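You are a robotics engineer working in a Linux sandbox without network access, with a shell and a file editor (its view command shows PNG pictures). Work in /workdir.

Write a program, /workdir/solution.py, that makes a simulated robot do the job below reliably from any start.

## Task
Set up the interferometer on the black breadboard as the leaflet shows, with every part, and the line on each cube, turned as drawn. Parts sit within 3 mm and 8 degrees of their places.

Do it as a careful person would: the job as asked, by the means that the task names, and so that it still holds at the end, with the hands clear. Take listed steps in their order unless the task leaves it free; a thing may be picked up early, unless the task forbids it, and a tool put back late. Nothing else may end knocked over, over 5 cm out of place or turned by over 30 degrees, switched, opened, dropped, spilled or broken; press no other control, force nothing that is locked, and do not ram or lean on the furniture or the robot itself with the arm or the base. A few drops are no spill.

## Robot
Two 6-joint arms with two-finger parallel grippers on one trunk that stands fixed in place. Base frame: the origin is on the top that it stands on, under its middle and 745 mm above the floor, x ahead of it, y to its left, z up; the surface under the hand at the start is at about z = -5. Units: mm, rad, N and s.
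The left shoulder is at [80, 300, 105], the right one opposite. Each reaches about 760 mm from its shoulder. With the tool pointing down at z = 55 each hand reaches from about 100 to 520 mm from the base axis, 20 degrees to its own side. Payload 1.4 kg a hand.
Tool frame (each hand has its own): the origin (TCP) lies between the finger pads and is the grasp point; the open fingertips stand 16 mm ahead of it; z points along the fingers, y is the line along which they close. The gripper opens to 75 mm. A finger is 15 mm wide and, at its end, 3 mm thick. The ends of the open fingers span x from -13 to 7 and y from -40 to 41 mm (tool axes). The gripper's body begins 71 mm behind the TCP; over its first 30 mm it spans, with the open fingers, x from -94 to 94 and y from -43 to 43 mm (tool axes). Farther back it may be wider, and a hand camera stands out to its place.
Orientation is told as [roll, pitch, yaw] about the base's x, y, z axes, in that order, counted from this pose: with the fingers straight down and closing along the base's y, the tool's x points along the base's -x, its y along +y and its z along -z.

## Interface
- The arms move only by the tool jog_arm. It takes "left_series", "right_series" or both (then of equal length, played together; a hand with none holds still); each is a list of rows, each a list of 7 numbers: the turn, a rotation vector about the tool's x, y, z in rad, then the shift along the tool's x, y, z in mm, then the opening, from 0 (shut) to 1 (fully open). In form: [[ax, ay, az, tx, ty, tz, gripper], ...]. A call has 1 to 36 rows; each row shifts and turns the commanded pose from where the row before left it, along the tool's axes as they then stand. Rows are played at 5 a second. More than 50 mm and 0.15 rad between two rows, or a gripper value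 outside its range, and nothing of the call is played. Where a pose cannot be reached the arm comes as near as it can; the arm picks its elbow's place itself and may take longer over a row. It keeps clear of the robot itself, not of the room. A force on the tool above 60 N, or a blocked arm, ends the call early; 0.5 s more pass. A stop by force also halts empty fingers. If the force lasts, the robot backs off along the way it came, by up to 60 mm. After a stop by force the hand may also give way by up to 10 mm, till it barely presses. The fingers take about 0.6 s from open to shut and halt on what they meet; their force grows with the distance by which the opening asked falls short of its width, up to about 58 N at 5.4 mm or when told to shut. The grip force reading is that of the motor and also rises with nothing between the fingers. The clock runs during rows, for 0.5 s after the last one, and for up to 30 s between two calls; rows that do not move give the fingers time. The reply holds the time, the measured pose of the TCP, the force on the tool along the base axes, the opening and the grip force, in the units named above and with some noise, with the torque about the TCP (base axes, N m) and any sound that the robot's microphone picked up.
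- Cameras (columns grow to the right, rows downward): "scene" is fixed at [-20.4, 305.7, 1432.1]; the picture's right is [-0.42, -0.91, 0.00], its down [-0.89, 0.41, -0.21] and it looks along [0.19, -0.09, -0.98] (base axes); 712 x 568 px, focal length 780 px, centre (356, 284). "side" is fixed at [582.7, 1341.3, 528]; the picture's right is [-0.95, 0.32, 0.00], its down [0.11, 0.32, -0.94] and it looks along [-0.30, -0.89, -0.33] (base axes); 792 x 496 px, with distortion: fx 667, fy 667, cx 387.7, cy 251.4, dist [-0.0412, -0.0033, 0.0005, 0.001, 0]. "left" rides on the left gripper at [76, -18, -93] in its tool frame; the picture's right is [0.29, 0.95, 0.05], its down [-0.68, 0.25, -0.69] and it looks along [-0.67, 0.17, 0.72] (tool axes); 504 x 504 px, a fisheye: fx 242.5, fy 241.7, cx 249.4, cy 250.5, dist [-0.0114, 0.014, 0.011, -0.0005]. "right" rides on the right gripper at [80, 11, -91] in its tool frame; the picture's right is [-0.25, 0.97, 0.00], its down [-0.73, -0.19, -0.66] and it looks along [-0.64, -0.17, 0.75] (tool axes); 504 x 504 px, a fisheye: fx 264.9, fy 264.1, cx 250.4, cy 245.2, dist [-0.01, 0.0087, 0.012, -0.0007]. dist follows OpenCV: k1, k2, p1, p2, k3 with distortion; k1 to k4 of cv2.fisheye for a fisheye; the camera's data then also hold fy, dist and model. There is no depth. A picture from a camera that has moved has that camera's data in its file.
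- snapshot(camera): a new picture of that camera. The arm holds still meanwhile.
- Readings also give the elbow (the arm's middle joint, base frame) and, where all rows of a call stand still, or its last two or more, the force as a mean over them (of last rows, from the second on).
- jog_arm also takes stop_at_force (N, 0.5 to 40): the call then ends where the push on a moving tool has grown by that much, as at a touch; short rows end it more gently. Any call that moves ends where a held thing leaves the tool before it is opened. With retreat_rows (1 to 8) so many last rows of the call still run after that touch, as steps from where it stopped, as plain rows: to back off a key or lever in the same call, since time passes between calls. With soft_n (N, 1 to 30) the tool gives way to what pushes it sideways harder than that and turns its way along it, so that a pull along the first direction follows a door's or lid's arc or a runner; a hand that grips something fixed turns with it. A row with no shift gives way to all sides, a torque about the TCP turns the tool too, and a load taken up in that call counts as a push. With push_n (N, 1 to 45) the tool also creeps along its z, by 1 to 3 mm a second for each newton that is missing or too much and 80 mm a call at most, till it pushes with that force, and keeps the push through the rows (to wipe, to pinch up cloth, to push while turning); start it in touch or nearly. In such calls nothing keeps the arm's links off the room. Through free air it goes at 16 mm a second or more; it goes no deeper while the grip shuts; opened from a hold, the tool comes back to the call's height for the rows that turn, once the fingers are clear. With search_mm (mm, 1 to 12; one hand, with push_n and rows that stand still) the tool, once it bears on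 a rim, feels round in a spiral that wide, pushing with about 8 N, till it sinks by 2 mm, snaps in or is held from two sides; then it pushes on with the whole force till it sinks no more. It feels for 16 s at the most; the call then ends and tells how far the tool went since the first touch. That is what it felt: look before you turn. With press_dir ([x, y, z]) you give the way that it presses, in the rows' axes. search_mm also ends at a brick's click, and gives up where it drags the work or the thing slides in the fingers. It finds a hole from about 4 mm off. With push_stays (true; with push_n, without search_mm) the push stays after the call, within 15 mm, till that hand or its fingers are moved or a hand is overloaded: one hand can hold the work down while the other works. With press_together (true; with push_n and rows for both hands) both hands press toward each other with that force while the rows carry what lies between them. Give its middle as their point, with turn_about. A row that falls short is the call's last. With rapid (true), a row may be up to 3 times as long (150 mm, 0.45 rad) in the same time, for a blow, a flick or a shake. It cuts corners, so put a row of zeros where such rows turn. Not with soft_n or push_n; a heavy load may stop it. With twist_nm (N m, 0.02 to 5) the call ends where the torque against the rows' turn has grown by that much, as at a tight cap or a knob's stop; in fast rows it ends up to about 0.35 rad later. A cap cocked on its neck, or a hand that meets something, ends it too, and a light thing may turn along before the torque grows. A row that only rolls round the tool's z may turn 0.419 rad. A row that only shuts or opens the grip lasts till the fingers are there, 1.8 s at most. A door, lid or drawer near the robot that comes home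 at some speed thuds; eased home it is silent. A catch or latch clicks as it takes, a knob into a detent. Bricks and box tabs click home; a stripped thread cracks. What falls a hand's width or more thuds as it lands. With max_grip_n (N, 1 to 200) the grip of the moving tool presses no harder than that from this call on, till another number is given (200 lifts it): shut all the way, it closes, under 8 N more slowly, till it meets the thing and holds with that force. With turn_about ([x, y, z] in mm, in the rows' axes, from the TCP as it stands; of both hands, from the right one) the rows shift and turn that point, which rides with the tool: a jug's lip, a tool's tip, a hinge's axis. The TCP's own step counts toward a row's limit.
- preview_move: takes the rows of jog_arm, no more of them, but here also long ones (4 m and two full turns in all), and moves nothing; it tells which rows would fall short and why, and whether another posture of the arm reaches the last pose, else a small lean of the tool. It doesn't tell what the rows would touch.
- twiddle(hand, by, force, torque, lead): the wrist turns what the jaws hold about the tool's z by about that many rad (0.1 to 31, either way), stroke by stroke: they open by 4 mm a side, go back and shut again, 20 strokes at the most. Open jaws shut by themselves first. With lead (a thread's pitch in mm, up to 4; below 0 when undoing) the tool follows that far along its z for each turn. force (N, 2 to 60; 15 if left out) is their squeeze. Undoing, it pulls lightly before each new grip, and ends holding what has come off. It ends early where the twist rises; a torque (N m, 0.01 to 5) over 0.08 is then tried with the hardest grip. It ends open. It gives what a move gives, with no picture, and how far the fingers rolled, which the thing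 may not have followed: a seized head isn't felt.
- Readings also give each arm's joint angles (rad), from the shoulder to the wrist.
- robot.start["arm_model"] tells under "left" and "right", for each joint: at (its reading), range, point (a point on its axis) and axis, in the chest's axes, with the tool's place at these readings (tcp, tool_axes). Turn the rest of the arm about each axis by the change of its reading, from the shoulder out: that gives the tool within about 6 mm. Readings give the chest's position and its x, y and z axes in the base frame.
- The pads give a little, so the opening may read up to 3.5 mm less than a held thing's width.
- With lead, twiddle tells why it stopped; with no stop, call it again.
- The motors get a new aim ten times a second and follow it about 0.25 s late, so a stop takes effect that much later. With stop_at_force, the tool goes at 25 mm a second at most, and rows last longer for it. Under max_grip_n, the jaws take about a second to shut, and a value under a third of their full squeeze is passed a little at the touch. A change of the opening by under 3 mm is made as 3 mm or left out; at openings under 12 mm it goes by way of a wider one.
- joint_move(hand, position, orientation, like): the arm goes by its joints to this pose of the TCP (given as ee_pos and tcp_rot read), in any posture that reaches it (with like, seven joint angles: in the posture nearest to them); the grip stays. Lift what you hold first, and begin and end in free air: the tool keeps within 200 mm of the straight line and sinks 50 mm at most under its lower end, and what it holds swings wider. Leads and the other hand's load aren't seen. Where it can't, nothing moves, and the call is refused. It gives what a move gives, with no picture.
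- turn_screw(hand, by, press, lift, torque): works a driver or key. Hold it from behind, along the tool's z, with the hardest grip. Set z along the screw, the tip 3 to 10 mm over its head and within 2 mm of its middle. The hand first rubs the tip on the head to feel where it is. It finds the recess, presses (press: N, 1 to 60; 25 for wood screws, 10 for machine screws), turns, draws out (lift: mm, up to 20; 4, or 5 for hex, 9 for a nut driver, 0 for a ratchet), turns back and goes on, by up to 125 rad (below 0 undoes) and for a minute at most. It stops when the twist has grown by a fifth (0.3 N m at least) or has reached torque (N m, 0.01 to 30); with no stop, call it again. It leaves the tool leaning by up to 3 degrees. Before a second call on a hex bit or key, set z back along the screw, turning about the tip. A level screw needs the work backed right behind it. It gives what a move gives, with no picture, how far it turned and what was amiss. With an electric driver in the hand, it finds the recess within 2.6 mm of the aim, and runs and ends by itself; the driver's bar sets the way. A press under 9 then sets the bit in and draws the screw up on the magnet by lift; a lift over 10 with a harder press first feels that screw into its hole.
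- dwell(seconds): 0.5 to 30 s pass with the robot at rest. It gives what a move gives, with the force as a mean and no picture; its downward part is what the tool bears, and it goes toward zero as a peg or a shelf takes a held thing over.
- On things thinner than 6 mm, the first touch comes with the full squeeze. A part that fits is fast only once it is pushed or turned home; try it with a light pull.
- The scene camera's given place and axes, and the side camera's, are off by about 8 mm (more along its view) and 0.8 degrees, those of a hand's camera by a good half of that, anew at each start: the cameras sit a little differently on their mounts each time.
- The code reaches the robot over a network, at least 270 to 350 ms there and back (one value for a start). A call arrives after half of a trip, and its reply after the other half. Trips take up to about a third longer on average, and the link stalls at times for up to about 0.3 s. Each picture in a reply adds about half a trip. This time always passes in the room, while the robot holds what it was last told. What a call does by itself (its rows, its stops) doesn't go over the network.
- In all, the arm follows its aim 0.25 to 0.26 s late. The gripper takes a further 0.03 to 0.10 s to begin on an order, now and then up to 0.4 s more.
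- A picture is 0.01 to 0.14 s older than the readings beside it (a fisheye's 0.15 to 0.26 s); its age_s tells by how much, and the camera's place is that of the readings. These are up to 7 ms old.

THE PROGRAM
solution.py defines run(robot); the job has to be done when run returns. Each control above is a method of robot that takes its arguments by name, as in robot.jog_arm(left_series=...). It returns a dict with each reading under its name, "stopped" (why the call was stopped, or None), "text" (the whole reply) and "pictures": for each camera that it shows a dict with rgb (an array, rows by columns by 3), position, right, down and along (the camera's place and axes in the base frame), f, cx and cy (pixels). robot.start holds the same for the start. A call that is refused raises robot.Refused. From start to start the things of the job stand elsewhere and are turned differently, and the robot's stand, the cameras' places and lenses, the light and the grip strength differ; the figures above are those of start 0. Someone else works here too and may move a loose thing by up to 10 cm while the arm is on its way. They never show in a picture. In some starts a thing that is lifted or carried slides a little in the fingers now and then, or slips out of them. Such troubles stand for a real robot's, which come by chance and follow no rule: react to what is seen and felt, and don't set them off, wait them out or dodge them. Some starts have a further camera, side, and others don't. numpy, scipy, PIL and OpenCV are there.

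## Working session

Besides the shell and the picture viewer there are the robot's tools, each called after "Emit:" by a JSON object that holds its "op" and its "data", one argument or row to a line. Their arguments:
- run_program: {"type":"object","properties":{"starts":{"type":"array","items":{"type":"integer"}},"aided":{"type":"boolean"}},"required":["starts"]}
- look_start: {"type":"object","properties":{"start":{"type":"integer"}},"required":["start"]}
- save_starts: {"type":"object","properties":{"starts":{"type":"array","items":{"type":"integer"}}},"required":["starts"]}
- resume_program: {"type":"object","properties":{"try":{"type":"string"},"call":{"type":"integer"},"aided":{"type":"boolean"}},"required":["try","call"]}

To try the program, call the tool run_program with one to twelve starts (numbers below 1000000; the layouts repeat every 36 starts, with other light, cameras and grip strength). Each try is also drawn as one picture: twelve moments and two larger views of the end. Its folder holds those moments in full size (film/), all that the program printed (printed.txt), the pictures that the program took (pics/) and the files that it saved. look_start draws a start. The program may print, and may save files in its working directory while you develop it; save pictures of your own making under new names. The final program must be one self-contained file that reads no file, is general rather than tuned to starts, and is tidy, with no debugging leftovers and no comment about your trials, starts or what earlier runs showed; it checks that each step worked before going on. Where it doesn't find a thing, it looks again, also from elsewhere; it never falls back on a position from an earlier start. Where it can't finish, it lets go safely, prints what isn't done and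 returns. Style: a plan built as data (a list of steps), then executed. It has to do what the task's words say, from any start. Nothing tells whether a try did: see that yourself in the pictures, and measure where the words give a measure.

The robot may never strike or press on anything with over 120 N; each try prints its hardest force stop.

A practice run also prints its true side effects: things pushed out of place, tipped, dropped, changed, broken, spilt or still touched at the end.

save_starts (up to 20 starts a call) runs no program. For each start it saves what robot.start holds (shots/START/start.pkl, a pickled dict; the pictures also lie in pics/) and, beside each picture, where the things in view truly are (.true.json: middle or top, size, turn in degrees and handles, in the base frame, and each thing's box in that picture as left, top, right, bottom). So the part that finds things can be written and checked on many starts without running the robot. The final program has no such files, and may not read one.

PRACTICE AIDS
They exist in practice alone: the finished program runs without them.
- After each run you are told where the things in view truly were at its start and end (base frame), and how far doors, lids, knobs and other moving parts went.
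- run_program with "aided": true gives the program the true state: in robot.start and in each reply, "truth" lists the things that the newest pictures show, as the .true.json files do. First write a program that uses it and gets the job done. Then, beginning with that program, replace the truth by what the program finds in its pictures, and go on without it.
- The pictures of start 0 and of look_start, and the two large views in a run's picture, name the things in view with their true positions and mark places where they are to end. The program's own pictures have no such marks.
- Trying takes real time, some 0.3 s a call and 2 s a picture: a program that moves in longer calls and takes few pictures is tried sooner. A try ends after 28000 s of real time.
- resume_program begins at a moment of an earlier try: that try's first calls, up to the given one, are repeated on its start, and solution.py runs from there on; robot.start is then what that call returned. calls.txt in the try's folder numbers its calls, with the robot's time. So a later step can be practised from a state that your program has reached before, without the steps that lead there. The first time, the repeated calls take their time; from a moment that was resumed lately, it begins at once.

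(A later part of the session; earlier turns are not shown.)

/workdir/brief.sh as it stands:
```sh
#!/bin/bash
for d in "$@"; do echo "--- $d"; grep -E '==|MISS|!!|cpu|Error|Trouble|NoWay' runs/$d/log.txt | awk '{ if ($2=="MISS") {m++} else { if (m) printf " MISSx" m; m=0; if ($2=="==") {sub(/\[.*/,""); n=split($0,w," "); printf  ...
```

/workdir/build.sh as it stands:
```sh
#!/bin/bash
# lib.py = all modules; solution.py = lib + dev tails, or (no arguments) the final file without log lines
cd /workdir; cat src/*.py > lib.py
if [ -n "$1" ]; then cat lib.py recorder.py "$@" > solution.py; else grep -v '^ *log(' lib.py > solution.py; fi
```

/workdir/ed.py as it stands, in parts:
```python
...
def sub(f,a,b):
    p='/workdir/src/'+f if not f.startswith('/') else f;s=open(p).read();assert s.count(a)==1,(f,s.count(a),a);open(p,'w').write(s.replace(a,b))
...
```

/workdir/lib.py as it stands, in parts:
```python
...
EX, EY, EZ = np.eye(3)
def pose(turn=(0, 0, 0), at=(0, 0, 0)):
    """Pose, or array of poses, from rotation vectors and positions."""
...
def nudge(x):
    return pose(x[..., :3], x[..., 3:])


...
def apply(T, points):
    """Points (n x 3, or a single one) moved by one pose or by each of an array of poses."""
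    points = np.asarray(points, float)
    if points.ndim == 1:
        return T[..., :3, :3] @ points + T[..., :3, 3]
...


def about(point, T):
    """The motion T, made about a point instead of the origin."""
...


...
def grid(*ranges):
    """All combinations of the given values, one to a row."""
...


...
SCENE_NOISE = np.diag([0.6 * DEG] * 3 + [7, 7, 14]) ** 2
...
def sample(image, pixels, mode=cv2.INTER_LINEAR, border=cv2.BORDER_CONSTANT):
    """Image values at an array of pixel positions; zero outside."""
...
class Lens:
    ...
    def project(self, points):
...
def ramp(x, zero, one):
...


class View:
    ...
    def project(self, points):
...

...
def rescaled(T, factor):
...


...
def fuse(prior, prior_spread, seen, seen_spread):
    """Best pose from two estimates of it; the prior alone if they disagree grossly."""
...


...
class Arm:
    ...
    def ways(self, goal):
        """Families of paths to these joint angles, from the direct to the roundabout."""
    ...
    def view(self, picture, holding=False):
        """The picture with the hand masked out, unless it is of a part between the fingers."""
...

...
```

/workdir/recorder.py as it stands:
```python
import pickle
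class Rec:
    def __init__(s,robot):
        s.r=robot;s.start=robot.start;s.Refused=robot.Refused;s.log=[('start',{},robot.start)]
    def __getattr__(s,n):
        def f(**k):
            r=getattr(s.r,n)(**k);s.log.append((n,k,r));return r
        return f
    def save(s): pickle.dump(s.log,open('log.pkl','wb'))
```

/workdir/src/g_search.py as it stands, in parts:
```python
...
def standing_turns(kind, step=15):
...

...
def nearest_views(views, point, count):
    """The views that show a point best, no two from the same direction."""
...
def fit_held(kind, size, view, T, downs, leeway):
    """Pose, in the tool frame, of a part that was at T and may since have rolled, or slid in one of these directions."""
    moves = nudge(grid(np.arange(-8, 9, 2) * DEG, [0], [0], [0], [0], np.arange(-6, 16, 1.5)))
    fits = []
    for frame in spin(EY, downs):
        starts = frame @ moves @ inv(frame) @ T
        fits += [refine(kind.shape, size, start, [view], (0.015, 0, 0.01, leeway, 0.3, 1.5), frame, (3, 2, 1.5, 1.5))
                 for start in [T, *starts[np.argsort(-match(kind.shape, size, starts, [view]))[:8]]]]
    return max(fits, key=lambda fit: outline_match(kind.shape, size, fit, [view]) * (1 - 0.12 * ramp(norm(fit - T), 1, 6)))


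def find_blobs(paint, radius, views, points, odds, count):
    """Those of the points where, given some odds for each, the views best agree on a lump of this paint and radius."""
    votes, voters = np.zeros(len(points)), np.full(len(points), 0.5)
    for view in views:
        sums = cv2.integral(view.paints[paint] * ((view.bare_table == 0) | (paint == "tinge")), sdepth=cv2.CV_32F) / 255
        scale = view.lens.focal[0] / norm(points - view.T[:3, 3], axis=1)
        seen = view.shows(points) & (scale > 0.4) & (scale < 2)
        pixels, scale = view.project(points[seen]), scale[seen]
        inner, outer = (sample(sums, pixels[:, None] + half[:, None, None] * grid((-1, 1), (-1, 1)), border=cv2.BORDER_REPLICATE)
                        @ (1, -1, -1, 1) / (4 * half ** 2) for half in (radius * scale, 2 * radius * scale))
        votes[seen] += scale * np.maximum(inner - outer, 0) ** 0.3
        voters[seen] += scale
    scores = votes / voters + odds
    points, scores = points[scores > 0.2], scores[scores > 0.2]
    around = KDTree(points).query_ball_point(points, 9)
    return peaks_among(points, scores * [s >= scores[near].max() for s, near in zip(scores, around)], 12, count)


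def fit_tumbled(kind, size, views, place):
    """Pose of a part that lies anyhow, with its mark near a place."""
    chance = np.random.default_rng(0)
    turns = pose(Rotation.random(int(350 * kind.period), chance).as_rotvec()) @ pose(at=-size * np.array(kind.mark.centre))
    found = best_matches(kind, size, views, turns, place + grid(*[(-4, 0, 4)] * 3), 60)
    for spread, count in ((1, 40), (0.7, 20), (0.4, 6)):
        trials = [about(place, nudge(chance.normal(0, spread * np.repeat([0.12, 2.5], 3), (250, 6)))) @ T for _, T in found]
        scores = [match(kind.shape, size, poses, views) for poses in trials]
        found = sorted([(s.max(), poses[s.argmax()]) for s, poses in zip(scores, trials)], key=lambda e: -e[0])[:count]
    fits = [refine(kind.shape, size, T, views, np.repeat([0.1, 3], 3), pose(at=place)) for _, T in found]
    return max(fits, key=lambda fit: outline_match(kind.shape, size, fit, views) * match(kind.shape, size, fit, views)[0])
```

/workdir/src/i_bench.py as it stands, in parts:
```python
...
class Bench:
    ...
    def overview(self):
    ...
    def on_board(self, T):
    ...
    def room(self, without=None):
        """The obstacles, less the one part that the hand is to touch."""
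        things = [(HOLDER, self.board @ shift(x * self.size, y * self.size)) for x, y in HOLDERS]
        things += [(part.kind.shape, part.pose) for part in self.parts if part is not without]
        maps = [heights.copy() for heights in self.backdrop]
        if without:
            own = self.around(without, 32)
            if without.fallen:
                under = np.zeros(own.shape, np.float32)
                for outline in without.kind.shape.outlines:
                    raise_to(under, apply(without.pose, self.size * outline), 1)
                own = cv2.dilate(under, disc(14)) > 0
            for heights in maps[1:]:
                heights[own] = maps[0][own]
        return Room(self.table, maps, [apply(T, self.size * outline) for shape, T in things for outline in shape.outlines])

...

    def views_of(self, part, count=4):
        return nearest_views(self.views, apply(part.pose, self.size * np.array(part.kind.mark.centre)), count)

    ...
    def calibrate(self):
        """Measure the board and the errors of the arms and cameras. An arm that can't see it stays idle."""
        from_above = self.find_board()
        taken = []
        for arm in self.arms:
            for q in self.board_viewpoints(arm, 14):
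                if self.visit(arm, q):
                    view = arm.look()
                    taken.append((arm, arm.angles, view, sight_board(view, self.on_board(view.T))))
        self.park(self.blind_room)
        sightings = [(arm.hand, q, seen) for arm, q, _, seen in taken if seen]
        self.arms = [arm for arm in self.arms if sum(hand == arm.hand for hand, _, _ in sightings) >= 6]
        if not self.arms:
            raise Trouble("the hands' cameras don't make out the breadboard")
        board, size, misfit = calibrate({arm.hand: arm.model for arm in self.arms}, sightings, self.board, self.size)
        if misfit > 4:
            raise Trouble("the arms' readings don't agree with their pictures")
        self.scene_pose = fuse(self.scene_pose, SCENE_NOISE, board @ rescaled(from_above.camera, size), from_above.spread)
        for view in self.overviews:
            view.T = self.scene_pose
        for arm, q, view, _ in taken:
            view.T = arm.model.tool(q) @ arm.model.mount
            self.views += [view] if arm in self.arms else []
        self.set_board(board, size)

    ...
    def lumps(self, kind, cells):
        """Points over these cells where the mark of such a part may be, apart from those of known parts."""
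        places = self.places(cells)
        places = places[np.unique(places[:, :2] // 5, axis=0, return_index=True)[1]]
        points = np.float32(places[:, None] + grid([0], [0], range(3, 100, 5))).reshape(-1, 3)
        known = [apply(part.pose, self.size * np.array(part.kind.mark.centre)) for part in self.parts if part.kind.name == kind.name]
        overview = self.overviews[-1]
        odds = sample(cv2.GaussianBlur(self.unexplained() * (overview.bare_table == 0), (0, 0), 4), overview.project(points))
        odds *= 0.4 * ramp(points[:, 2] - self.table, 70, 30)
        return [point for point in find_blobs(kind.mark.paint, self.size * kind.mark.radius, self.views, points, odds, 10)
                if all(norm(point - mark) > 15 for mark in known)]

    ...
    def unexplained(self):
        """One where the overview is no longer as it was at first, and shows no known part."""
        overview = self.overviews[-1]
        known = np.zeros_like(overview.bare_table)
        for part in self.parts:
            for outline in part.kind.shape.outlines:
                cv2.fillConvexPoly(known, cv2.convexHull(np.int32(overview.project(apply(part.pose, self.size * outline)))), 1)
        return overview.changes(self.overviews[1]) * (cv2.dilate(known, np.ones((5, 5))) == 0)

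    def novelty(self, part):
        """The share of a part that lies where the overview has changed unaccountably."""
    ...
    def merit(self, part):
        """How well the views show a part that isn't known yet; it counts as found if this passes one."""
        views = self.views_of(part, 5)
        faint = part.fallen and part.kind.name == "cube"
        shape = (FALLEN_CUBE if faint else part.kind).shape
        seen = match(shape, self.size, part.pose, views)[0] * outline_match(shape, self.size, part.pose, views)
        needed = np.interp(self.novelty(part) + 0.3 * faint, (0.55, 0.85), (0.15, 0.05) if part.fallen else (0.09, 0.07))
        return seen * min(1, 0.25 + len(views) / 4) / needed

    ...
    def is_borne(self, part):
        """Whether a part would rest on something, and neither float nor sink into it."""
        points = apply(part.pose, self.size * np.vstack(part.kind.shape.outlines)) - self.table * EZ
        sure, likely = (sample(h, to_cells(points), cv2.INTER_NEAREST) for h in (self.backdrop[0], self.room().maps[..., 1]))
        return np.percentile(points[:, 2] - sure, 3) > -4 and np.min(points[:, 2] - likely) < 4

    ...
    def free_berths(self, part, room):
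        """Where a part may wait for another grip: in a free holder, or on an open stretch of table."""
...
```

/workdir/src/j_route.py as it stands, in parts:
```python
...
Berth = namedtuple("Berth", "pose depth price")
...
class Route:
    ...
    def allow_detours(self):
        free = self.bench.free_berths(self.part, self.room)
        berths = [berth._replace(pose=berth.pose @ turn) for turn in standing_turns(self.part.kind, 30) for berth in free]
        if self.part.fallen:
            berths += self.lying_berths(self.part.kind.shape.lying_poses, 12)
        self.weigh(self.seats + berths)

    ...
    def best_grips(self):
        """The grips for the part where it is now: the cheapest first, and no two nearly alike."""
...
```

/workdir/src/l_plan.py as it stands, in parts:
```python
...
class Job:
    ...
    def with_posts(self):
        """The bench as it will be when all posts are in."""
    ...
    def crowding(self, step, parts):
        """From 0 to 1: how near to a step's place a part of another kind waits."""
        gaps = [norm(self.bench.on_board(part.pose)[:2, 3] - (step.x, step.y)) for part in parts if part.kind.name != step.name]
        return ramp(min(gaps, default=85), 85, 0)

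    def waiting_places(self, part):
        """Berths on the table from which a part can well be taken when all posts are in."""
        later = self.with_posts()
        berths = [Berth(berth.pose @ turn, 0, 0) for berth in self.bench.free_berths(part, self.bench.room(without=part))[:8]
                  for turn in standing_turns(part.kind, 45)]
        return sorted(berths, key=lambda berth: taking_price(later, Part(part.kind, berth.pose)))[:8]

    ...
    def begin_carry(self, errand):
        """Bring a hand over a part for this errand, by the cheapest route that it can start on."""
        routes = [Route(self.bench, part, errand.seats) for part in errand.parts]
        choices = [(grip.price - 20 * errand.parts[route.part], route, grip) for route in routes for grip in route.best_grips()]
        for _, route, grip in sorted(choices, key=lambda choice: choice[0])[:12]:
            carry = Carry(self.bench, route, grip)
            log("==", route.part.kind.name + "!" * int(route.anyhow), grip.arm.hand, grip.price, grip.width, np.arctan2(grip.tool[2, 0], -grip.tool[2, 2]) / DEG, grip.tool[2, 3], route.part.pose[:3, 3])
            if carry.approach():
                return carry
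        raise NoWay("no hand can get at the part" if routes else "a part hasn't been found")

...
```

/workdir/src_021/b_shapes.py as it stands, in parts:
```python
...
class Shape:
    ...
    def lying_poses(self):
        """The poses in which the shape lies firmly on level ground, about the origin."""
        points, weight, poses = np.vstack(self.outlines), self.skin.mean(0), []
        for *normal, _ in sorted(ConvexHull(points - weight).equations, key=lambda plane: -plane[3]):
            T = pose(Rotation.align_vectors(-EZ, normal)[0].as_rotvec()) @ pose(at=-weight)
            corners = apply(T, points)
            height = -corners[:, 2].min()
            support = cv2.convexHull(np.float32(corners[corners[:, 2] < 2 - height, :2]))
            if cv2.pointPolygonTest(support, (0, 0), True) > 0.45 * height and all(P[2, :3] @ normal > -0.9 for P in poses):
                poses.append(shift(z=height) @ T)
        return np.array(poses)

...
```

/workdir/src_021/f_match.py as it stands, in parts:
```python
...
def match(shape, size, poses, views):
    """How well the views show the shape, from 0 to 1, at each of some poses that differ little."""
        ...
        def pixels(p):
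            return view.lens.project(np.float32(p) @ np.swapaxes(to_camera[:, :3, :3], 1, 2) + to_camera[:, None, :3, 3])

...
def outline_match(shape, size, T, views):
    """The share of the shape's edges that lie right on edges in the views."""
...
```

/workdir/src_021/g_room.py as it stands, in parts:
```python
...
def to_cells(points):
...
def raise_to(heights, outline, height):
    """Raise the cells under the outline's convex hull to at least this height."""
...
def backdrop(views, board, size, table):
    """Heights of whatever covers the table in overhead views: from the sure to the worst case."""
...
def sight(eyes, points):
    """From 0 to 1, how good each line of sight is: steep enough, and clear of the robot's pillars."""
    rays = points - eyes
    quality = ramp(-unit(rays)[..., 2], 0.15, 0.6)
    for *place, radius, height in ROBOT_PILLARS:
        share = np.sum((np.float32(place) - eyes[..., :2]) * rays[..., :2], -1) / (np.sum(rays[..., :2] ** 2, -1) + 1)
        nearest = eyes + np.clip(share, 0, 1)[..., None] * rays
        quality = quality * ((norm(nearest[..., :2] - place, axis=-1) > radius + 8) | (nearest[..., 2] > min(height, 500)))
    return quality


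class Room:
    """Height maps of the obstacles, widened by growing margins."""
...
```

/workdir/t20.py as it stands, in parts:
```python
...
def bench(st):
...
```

```bash
cd /workdir && cp -r src src_033 && cat > /tmp/e.py <<'E'
from ed import *
sub('b_shapes.py','''            if cv2.pointPolygonTest(support, (0, 0), True) > 0.45 * height and all(P[2, :3] @ normal > -0.9 for P in poses):''',
'''            stable = cv2.pointPolygonTest(support, (0, 0), True) > 0.45 * height
            if stable and all(P[2, :3] @ normal > -0.9 for P in poses):''')
sub('f_match.py','''            return view.lens.project(np.float32(p) @ np.swapaxes(to_camera[:, :3, :3], 1, 2) + to_camera[:, None, :3, 3])''',
'''            turned = np.float32(p) @ np.swapaxes(to_camera[:, :3, :3], 1, 2)
            return view.lens.project(turned + to_camera[:, None, :3, 3])''')
sub('g_room.py','''        quality = quality * ((norm(nearest[..., :2] - place, axis=-1) > radius + 8) | (nearest[..., 2] > min(height, 500)))''',
'''        beside = norm(nearest[..., :2] - place, axis=-1) > radius + 8
        quality = quality * (beside | (nearest[..., 2] > min(height, 500)))''')
sub('g_search.py','''"""Pose, in the tool frame, of a part that was at T and may since have rolled, or slid in one of these directions."""''',
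'''"""Pose, in the tool frame, of a part that was at T and may since have rolled, or slid one of these ways."""''')
sub('g_search.py','''    return max(fits, key=lambda fit: outline_match(kind.shape, size, fit, [view]) * (1 - 0.12 * ramp(norm(fit - T), 1, 6)))''',
'''    return max(fits, key=lambda fit: outline_match(kind.shape, size, fit, [view])
               * (1 - 0.12 * ramp(norm(fit - T), 1, 6)))''')
sub('g_search.py','''        inner, outer = (sample(sums, pixels[:, None] + half[:, None, None] * grid((-1, 1), (-1, 1)), border=cv2.BORDER_REPLICATE)''',
'''        corners = grid((-1, 1), (-1, 1))
        inner, outer = (sample(sums, pixels[:, None] + half[:, None, None] * corners, border=cv2.BORDER_REPLICATE)''')
sub('g_search.py','''    turns = pose(Rotation.random(int(350 * kind.period), chance).as_rotvec()) @ pose(at=-size * np.array(kind.mark.centre))''',
'''    centred = pose(at=-size * np.array(kind.mark.centre))
    turns = pose(Rotation.random(int(350 * kind.period), chance).as_rotvec()) @ centred''')
sub('g_search.py','''        trials = [about(place, nudge(chance.normal(0, spread * np.repeat([0.12, 2.5], 3), (250, 6)))) @ T for _, T in found]''',
'''        trials = [about(place, nudge(chance.normal(0, spread * np.repeat([0.12, 2.5], 3), (250, 6)))) @ T
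                  for _, T in found]''')
sub('g_search.py','''    return max(fits, key=lambda fit: outline_match(kind.shape, size, fit, views) * match(kind.shape, size, fit, views)[0])''',
'''    return max(fits, key=lambda T: outline_match(kind.shape, size, T, views) * match(kind.shape, size, T, views)[0])''')
B='i_bench.py'
sub(B,'''        return Room(self.table, maps, [apply(T, self.size * outline) for shape, T in things for outline in shape.outlines])''',
'''        outlines = [apply(T, self.size * outline) for shape, T in things for outline in shape.outlines]
        return Room(self.table, maps, outlines)''')
sub(B,'''                for outline in without.kind.shape.outlines:
                    raise_to(under, apply(without.pose, self.size * outline), 1)''','''                for outline in self.outlines(without):
                    raise_to(under, outline, 1)''')
sub(B,'''    def views_of(self, part, count=4):
        return nearest_views(self.views, apply(part.pose, self.size * np.array(part.kind.mark.centre)), count)''',
'''    def mark(self, part):
        return apply(part.pose, self.size * np.array(part.kind.mark.centre))

    def outlines(self, part):
        return [apply(part.pose, self.size * outline) for outline in part.kind.shape.outlines]

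    def views_of(self, part, count=4):
        return nearest_views(self.views, self.mark(part), count)''')
sub(B,'''        self.scene_pose = fuse(self.scene_pose, SCENE_NOISE, board @ rescaled(from_above.camera, size), from_above.spread)''',
'''        measured = board @ rescaled(from_above.camera, size)
        self.scene_pose = fuse(self.scene_pose, SCENE_NOISE, measured, from_above.spread)''')
sub(B,'''known = [apply(part.pose, self.size * np.array(part.kind.mark.centre)) for part''','''known = [self.mark(part) for part''')
sub(B,'''        odds = sample(cv2.GaussianBlur(self.unexplained() * (overview.bare_table == 0), (0, 0), 4), overview.project(points))
        odds *= 0.4 * ramp(points[:, 2] - self.table, 70, 30)
        return [point for point in find_blobs(kind.mark.paint, self.size * kind.mark.radius, self.views, points, odds, 10)
                if all(norm(point - mark) > 15 for mark in known)]''',
'''        fresh = cv2.GaussianBlur(self.unexplained() * (overview.bare_table == 0), (0, 0), 4)
        odds = 0.4 * sample(fresh, overview.project(points)) * ramp(points[:, 2] - self.table, 70, 30)
        blobs = find_blobs(kind.mark.paint, self.size * kind.mark.radius, self.views, points, odds, 10)
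        return [point for point in blobs if all(norm(point - mark) > 15 for mark in known)]''')
sub(B,'''            for outline in part.kind.shape.outlines:
                cv2.fillConvexPoly(known, cv2.convexHull(np.int32(overview.project(apply(part.pose, self.size * outline)))), 1)''',
'''            for outline in self.outlines(part):
                cv2.fillConvexPoly(known, cv2.convexHull(np.int32(overview.project(outline))), 1)''')
sub(B,'''        needed = np.interp(self.novelty(part) + 0.3 * faint, (0.55, 0.85), (0.15, 0.05) if part.fallen else (0.09, 0.07))''',
'''        bounds = (0.15, 0.05) if part.fallen else (0.09, 0.07)
        needed = np.interp(self.novelty(part) + 0.3 * faint, (0.55, 0.85), bounds)''')
sub(B,'''        points = apply(part.pose, self.size * np.vstack(part.kind.shape.outlines)) - self.table * EZ
        sure, likely = (sample(h, to_cells(points), cv2.INTER_NEAREST) for h in (self.backdrop[0], self.room().maps[..., 1]))''',
'''        points = np.vstack(self.outlines(part)) - self.table * EZ
        sure, likely = (sample(heights, to_cells(points), cv2.INTER_NEAREST)
                        for heights in (self.backdrop[0], self.room().maps[..., 1]))''')
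sub('j_route.py','''        berths = [berth._replace(pose=berth.pose @ turn) for turn in standing_turns(self.part.kind, 30) for berth in free]''',
'''        berths = [berth._replace(pose=berth.pose @ turn)
                  for turn in standing_turns(self.part.kind, 30) for berth in free]''')
P='l_plan.py'
sub(P,'''        gaps = [norm(self.bench.on_board(part.pose)[:2, 3] - (step.x, step.y)) for part in parts if part.kind.name != step.name]''',
'''        gaps = [norm(self.bench.on_board(part.pose)[:2, 3] - (step.x, step.y))
                for part in parts if part.kind.name != step.name]''')
sub(P,'''        later = self.with_posts()
        berths = [Berth(berth.pose @ turn, 0, 0) for berth in self.bench.free_berths(part, self.bench.room(without=part))[:8]
                  for turn in standing_turns(part.kind, 45)]''',
'''        later, free = self.with_posts(), self.bench.free_berths(part, self.bench.room(without=part))
        berths = [Berth(berth.pose @ turn, 0, 0) for berth in free[:8] for turn in standing_turns(part.kind, 45)]''')
sub(P,'''        choices = [(grip.price - 20 * errand.parts[route.part], route, grip) for route in routes for grip in route.best_grips()]''',
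'''        choices = [(grip.price - 20 * errand.parts[route.part], route, grip)
                   for route in routes for grip in route.best_grips()]''')
E
./build.sh devtail.py; OMP_NUM_THREADS=1 python3 t56.py 033_start69:306 > /tmp/a.txt 2>&1; PYTHONPATH=. python3 /tmp/e.py && ./build.sh devtail.py && OMP_NUM_THREADS=1 python3 t56.py 033_start69:306 > /tmp/b.txt 2>&1; cut -c1-160 /tmp/a.txt /tmp/b.txt
```

```text
-- 033_start69 306 ['platform']
admit platform 3.18 1.0 [100.47 132.69  15.62] 77.66 0.0 1.0
9.787244319915771
[np.float64(0.31), np.float64(0.43), np.float64(0.44), np.float64(0.28)]
-- 033_start69 306 ['platform']
admit platform 3.18 1.0 [100.47 132.69  15.62] 77.66 0.0 1.0
9.592061281204224
[np.float64(0.31), np.float64(0.43), np.float64(0.44), np.float64(0.28)]
```

Emit:
{"op": "run_program", "data": {
  "starts": [70,124,80,102]
}}

```text
start 70: the program ran to its end; ended at 1366 s after 665 calls; force stops 0; side effects: none; picture: runs/034_start70/film.png
truly, at the start (base frame, mm): diode laser middle [463.0, 173.0, 34.0], turned 161.0 degrees; expander lens middle [185.0, 91.0, 36.0], turned 148.0 degrees; cube platform middle [227.0, -214.0, 23.0], turned 147.0 degrees; cube platform middle [-2.0, -98.0, 23.0], turned -23.0 degrees; steering mirror middle [538.0, 158.0, 36.0], turned 162.0 degrees; steering mirror middle [455.0, 80.0, 36.0], turned 36.0 degrees; phase plate holder middle [399.0, 361.0, 22.0], turned -15.0 degrees; fringe screen middle [356.0, 449.0, 43.0], turned 77.0 degrees; beam trap middle [423.0, -241.0, 34.0], turned 23.0 degrees; beam splitter cube middle [505.0, -14.0, 4.0], turned -24.0 degrees; beam splitter cube middle [299.0, -187.0, 4.0], turned 180.0 degrees; phase plate middle [361.0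, -239.0, 19.0], turned 96.0 degrees; phase plate stand middle [361.0, -239.0, -1.0], turned -84.0 degrees; objective cell middle [345.0, -360.0, 0.0], turned -115.0 degrees; cage rod middle [294.0, -450.0, 64.0], turned -84.0 degrees; target cell middle [259.0, -371.0, 0.0], turned -155.0 degrees
truly, at the end (base frame, mm): diode laser middle [270.0, 304.0, 51.0], turned -97.0 degrees; expander lens middle [264.0, 243.0, 53.0], turned 173.0 degrees; cube platform middle [257.0, 179.0, 40.0], turned 84.0 degrees; cube platform middle [332.0, 44.0, 40.0], turned -5.0 degrees; steering mirror middle [348.0, 172.0, 53.0], turned -51.0 degrees; steering mirror middle [242.0, 51.0, 53.0], turned 130.0 degrees; phase plate holder middle [339.0, 107.0, 39.0], turned -7.0 degrees; fringe screen middle [326.0, -19.0, 56.0], turned -6.0 degrees; beam trap middle [394.0, 37.0, 51.0], turned -95.0 degrees; beam splitter cube middle [256.0, 179.0, 79.0], turned 83.0 degrees; beam splitter cube middle [331.0, 44.0, 79.0], turned -95.0 degrees; phase plate middle [339.0, 107.0, 82.0], turned 173.0 degrees; cage rod middle [150.0, -464.0, 64.0], turned -84.0 degrees; cage rod middle [198.0, -460.0, 64.0], turned -84.0 degrees; cage rod middle [246.0, -455.0, 64.0], turned -84.0 degrees; cage plate middle [127.0, -774.0, -3.0], turned -105.0 degrees
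665 !! All parts are seated as drawn. 665 cpu 161.25 MB 718.70

start 124: the program ran to its end; ended at 1247 s after 622 calls; force stops 0; side effects: none; picture: runs/034_start124/film.png
truly, at the start (base frame, mm): diode laser middle [424.0, -38.0, 42.0], turned -43.0 degrees; expander lens middle [423.0, -264.0, 43.0], turned 28.0 degrees; cube platform middle [135.0, 108.0, 31.0], turned 76.0 degrees; cube platform middle [405.0, -128.0, 31.0], turned -58.0 degrees; steering mirror middle [-9.0, -388.0, 43.0], turned 103.0 degrees; steering mirror middle [428.0, -320.0, 43.0], turned -139.0 degrees; phase plate holder middle [180.0, 48.0, 30.0], turned -66.0 degrees; fringe screen middle [365.0, 169.0, 50.0], turned -43.0 degrees; beam trap middle [258.0, 250.0, 41.0], turned -12.0 degrees; beam splitter cube middle [114.0, -144.0, 12.0], turned 149.0 degrees; beam splitter cube middle [459.0, -156.0, 12.0], turned 160.0 degrees; phase plate middle [202.0, -418.0, 27.0], turned 125.0 degrees; post stand middle [365.0, 169.0, 14.0], turned -96.0 degrees; post stand middle [259.0, -308.0, 24.0], turned 73.0 degrees; phase plate stand middle [202.0, -418.0, 8.0], turned -55.0 degrees; leaflet middle [614.0, -98.0, 126.0], turned -100.0 degrees
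truly, at the end (base frame, mm): diode laser middle [221.0, 80.0, 58.0], turned -97.0 degrees; expander lens middle [214.0, 20.0, 60.0], turned -6.0 degrees; cube platform middle [207.0, -41.0, 47.0], turned 85.0 degrees; cube platform middle [278.0, -173.0, 47.0], turned -6.0 degrees; steering mirror middle [190.0, -165.0, 60.0], turned 128.0 degrees; steering mirror middle [295.0, -50.0, 60.0], turned -51.0 degrees; phase plate holder middle [285.0, -112.0, 46.0], turned 174.0 degrees; fringe screen middle [270.0, -234.0, 63.0], turned 174.0 degrees; beam trap middle [338.0, -181.0, 58.0], turned -96.0 degrees; beam splitter cube middle [277.0, -174.0, 85.0], turned 83.0 degrees; beam splitter cube middle [207.0, -40.0, 85.0], turned 85.0 degrees; phase plate middle [285.0, -112.0, 88.0], turned 174.0 degrees; cage rod middle [170.0, -666.0, 63.0], turned -98.0 degrees; cage rod middle [211.0, -672.0, 63.0], turned -98.0 degrees; lamp puck middle [197.0, -585.0, 16.0], turned -79.0 degrees; cage rod middle [253.0, -679.0, 63.0], turned -98.0 degrees
622 !! All parts are seated as drawn. 622 cpu 183.85 MB 807.39

start 80: the program ran to its end; ended at 1230 s after 593 calls; force stops 0; side effects: none; picture: runs/034_start80/film.png
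truly, at the start (base frame, mm): diode laser middle [423.0, -372.0, 36.0], turned -69.0 degrees; expander lens middle [440.0, 8.0, 37.0], turned -179.0 degrees; cube platform middle [257.0, 389.0, 25.0], turned -140.0 degrees; cube platform middle [402.0, 119.0, 25.0], turned 117.0 degrees; steering mirror middle [262.0, -292.0, 37.0], turned 160.0 degrees; steering mirror middle [286.0, -237.0, 37.0], turned 9.0 degrees; phase plate holder middle [491.0, 351.0, 24.0], turned -167.0 degrees; fringe screen middle [334.0, 272.0, 44.0], turned -40.0 degrees; beam trap middle [431.0, 239.0, 21.0], turned 84.0 degrees; beam splitter cube middle [407.0, -256.0, 7.0], turned 136.0 degrees; beam splitter cube middle [25.0, -103.0, 7.0], turned -53.0 degrees; phase plate middle [360.0, -315.0, 21.0], turned 92.0 degrees; phase plate stand middle [360.0, -315.0, 2.0], turned -88.0 degrees; post stand middle [334.0, 272.0, 8.0], turned -86.0 degrees; post stand middle [404.0, -184.0, 8.0], turned -82.0 degrees; objective cell middle [454.0, -485.0, 3.0], turned -84.0 degrees
truly, at the end (base frame, mm): diode laser middle [220.0, 178.0, 52.0], turned -89.0 degrees; expander lens middle [222.0, 118.0, 53.0], turned -178.0 degrees; cube platform middle [223.0, 57.0, 41.0], turned -179.0 degrees; cube platform middle [311.0, -63.0, 41.0], turned 92.0 degrees; steering mirror middle [224.0, -66.0, 53.0], turned 136.0 degrees; steering mirror middle [310.0, 61.0, 53.0], turned -44.0 degrees; phase plate holder middle [310.0, -2.0, 40.0], turned -178.0 degrees; fringe screen middle [312.0, -124.0, 56.0], turned 1.0 degrees; beam trap middle [371.0, -61.0, 52.0], turned -86.0 degrees; beam splitter cube middle [224.0, 57.0, 79.0], turned -89.0 degrees; beam splitter cube middle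 [312.0, -63.0, 79.0], turned 91.0 degrees; phase plate middle [311.0, -2.0, 82.0], turned -178.0 degrees; cage rod middle [274.0, -574.0, 62.0], turned -74.0 degrees; lamp puck middle [209.0, -476.0, 10.0], turned -48.0 degrees; cage rod middle [316.0, -562.0, 62.0], turned -74.0 degrees; cage rod middle [359.0, -549.0, 62.0], turned -74.0 degrees
593 !! All parts are seated as drawn. 593 cpu 294.25 MB 847.26

start 102: the program ran to its end; ended at 1312 s after 632 calls; force stops 0; side effects: none; picture: runs/034_start102/film.png
truly, at the start (base frame, mm): diode laser middle [445.0, -22.0, 31.0], turned 3.0 degrees; expander lens middle [609.0, -411.0, 33.0], turned 82.0 degrees; cube platform middle [221.0, 194.0, 21.0], turned -23.0 degrees; cube platform middle [519.0, -264.0, 21.0], turned 2.0 degrees; steering mirror middle [510.0, -28.0, 33.0], turned 124.0 degrees; steering mirror middle [236.0, -467.0, 33.0], turned -159.0 degrees; phase plate holder middle [144.0, -453.0, 20.0], turned -69.0 degrees; fringe screen middle [266.0, 71.0, 39.0], turned 53.0 degrees; beam trap middle [428.0, 197.0, 31.0], turned -59.0 degrees; beam splitter cube middle [557.0, -205.0, 4.0], turned 107.0 degrees; beam splitter cube middle [242.0, -226.0, 4.0], turned 59.0 degrees; phase plate middle [340.0, -522.0, 18.0], turned 107.0 degrees; post stand middle [394.0, -399.0, 5.0], turned -82.0 degrees; phase plate stand middle [340.0, -522.0, -1.0], turned -73.0 degrees; post stand middle [266.0, 71.0, 5.0], turned -93.0 degrees; leaflet middle [678.0, -118.0, 117.0], turned -82.0 degrees
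truly, at the end (base frame, mm): diode laser middle [264.0, -36.0, 47.0], turned -84.0 degrees; expander lens middle [270.0, -93.0, 48.0], turned -173.0 degrees; cube platform middle [371.0, -257.0, 37.0], turned -82.0 degrees; cube platform middle [277.0, -151.0, 37.0], turned 8.0 degrees; steering mirror middle [288.0, -268.0, 48.0], turned 143.0 degrees; steering mirror middle [359.0, -139.0, 48.0], turned -38.0 degrees; phase plate holder middle [365.0, -199.0, 36.0], turned 6.0 degrees; fringe screen middle [377.0, -315.0, 51.0], turned 6.0 degrees; beam trap middle [428.0, -251.0, 47.0], turned -82.0 degrees; beam splitter cube middle [278.0, -151.0, 72.0], turned 98.0 degrees; beam splitter cube middle [371.0, -256.0, 72.0], turned 98.0 degrees; phase plate middle [365.0, -199.0, 75.0], turned -174.0 degrees; lamp puck middle [304.0, -632.0, 6.0], turned -115.0 degrees; cage rod middle [302.0, -777.0, 61.0], turned -59.0 degrees; cage rod middle [341.0, -754.0, 61.0], turned -59.0 degrees; phase plate stand middle [340.0, -521.0, -1.0], turned -75.0 degrees
632 !! All parts are seated as drawn. 632 cpu 150.52 MB 740.69
```

```bash
cd /workdir && ./brief.sh $(cd runs; ls -d 034_*)
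```

```text
--- 034_start102
 | 157 platform r 3.92/-30 MISSx9 | 265 platform r 4.51/-30 | 292 plate-h r 3.60/0 | 315 trap r 7.01/-48 MISSx2 | 359 screen r 1.55/-30 | 386 lens r 5.48/-36 MISSx1 | 414 laser l 2.53/-30 MISSx5 | 483 mirror r 1.27/-18 | 507 mirror r 2.44/-30 | 529 cube r 13.76/-36 | 549 plate r 2.69/-24 | 569 cube r 21.88/-12
632 !! All parts are seated as drawn.
632 cpu 150.52 MB 740.69
--- 034_start124
 | 175 plate-h r 2.77/-30 | 199 platform r 2.98/-42 MISSx3 | 240 platform r 4.18/-36 MISSx2 | 276 trap r 6.99/-42 MISSx2 | 318 screen l 4.56/-24 | 345 screen r 0.48/-24 | 369 lens r 2.53/-30 | 389 laser l 3.23/-24 | 413 mirror r 2.15/-24 | 437 mirror r 9.21/12 | 442 mirror r 19.24/6 | 447 mirror r 26.73/0
455 !! Setback: the right arm was stopped: out of reach.
 | 490 mirror r 9.28/12 | 497 mirror r 19.57/6 | 502 mirror r 26.78/24 | 510 mirror r 37.66/24 | 534 cube r 7.30/6 | 554 plate r 3.03/-30 | 576 cube r 9.53/-6
622 !! All parts are seated as drawn.
622 cpu 183.85 MB 807.39
--- 034_start70
 | 151 lens l 0.45/-18 | 174 mirror l 2.50/-12 | 194 platform l 1.94/-36 | 217 platform r 2.17/-36 | 241 plate-h l 4.60/-24 | 264 trap r 7.01/-30 MISSx1 | 294 trap l 1.42/-24 | 317 screen l 1.01/-36 | 338 laser l 2.35/-12 | 358 mirror r 13.62/-60
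365 !! Setback: the mirror isn't where it was expected.
 | 397 mirror r 10.60/-66 MISSx12 | 512 mirror l 2.24/6 | 534 plate r 6.08/-36 | 557 cube r 9.07/-12 | 575 cube r 12.47/-24
581 !! Setback: the cube isn't where it was expected.
 | 604 cube r 12.71/-24 | 624 cube l 5.48/-6
665 !! All parts are seated as drawn.
665 cpu 161.25 MB 718.70
--- 034_start80
 | 179 platform l 2.10/-12 MISSx3 | 222 platform l 1.69/-42 MISSx2 | 253 platform l 5.62/-24 | 277 plate-h l 3.44/-30 | 297 trap l 9.31/-54 | 330 screen l 1.67/-42 MISSx2 | 370 lens l 1.02/-24 | 393 laser r 4.96/-12 | 417 laser l 0.54/-24 | 443 mirror r 2.21/-6 | 464 mirror r 2.30/-12 | 485 plate r 4.40/-24 | 507 cube r 7.91/0 | 528 cube r 10.58/0
593 !! All parts are seated as drawn.
593 cpu 294.25 MB 847.26
```

```bash
cd /workdir && cat build.sh && ./build.sh && wc -l solution.py && python3 -c "import ast;ast.parse(open('solution.py').read())" && ls runs | tail -8
```

```text
#!/bin/bash
# lib.py = all modules; solution.py = lib + dev tails, or (no arguments) the final file without log lines
cd /workdir; cat src/*.py > lib.py
if [ -n "$1" ]; then cat lib.py recorder.py "$@" > solution.py; else grep -v '^ *log(' lib.py > solution.py; fi
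2188 solution.py
033_start64
033_start65
033_start67
033_start69
034_start102
034_start124
034_start70
034_start80
```

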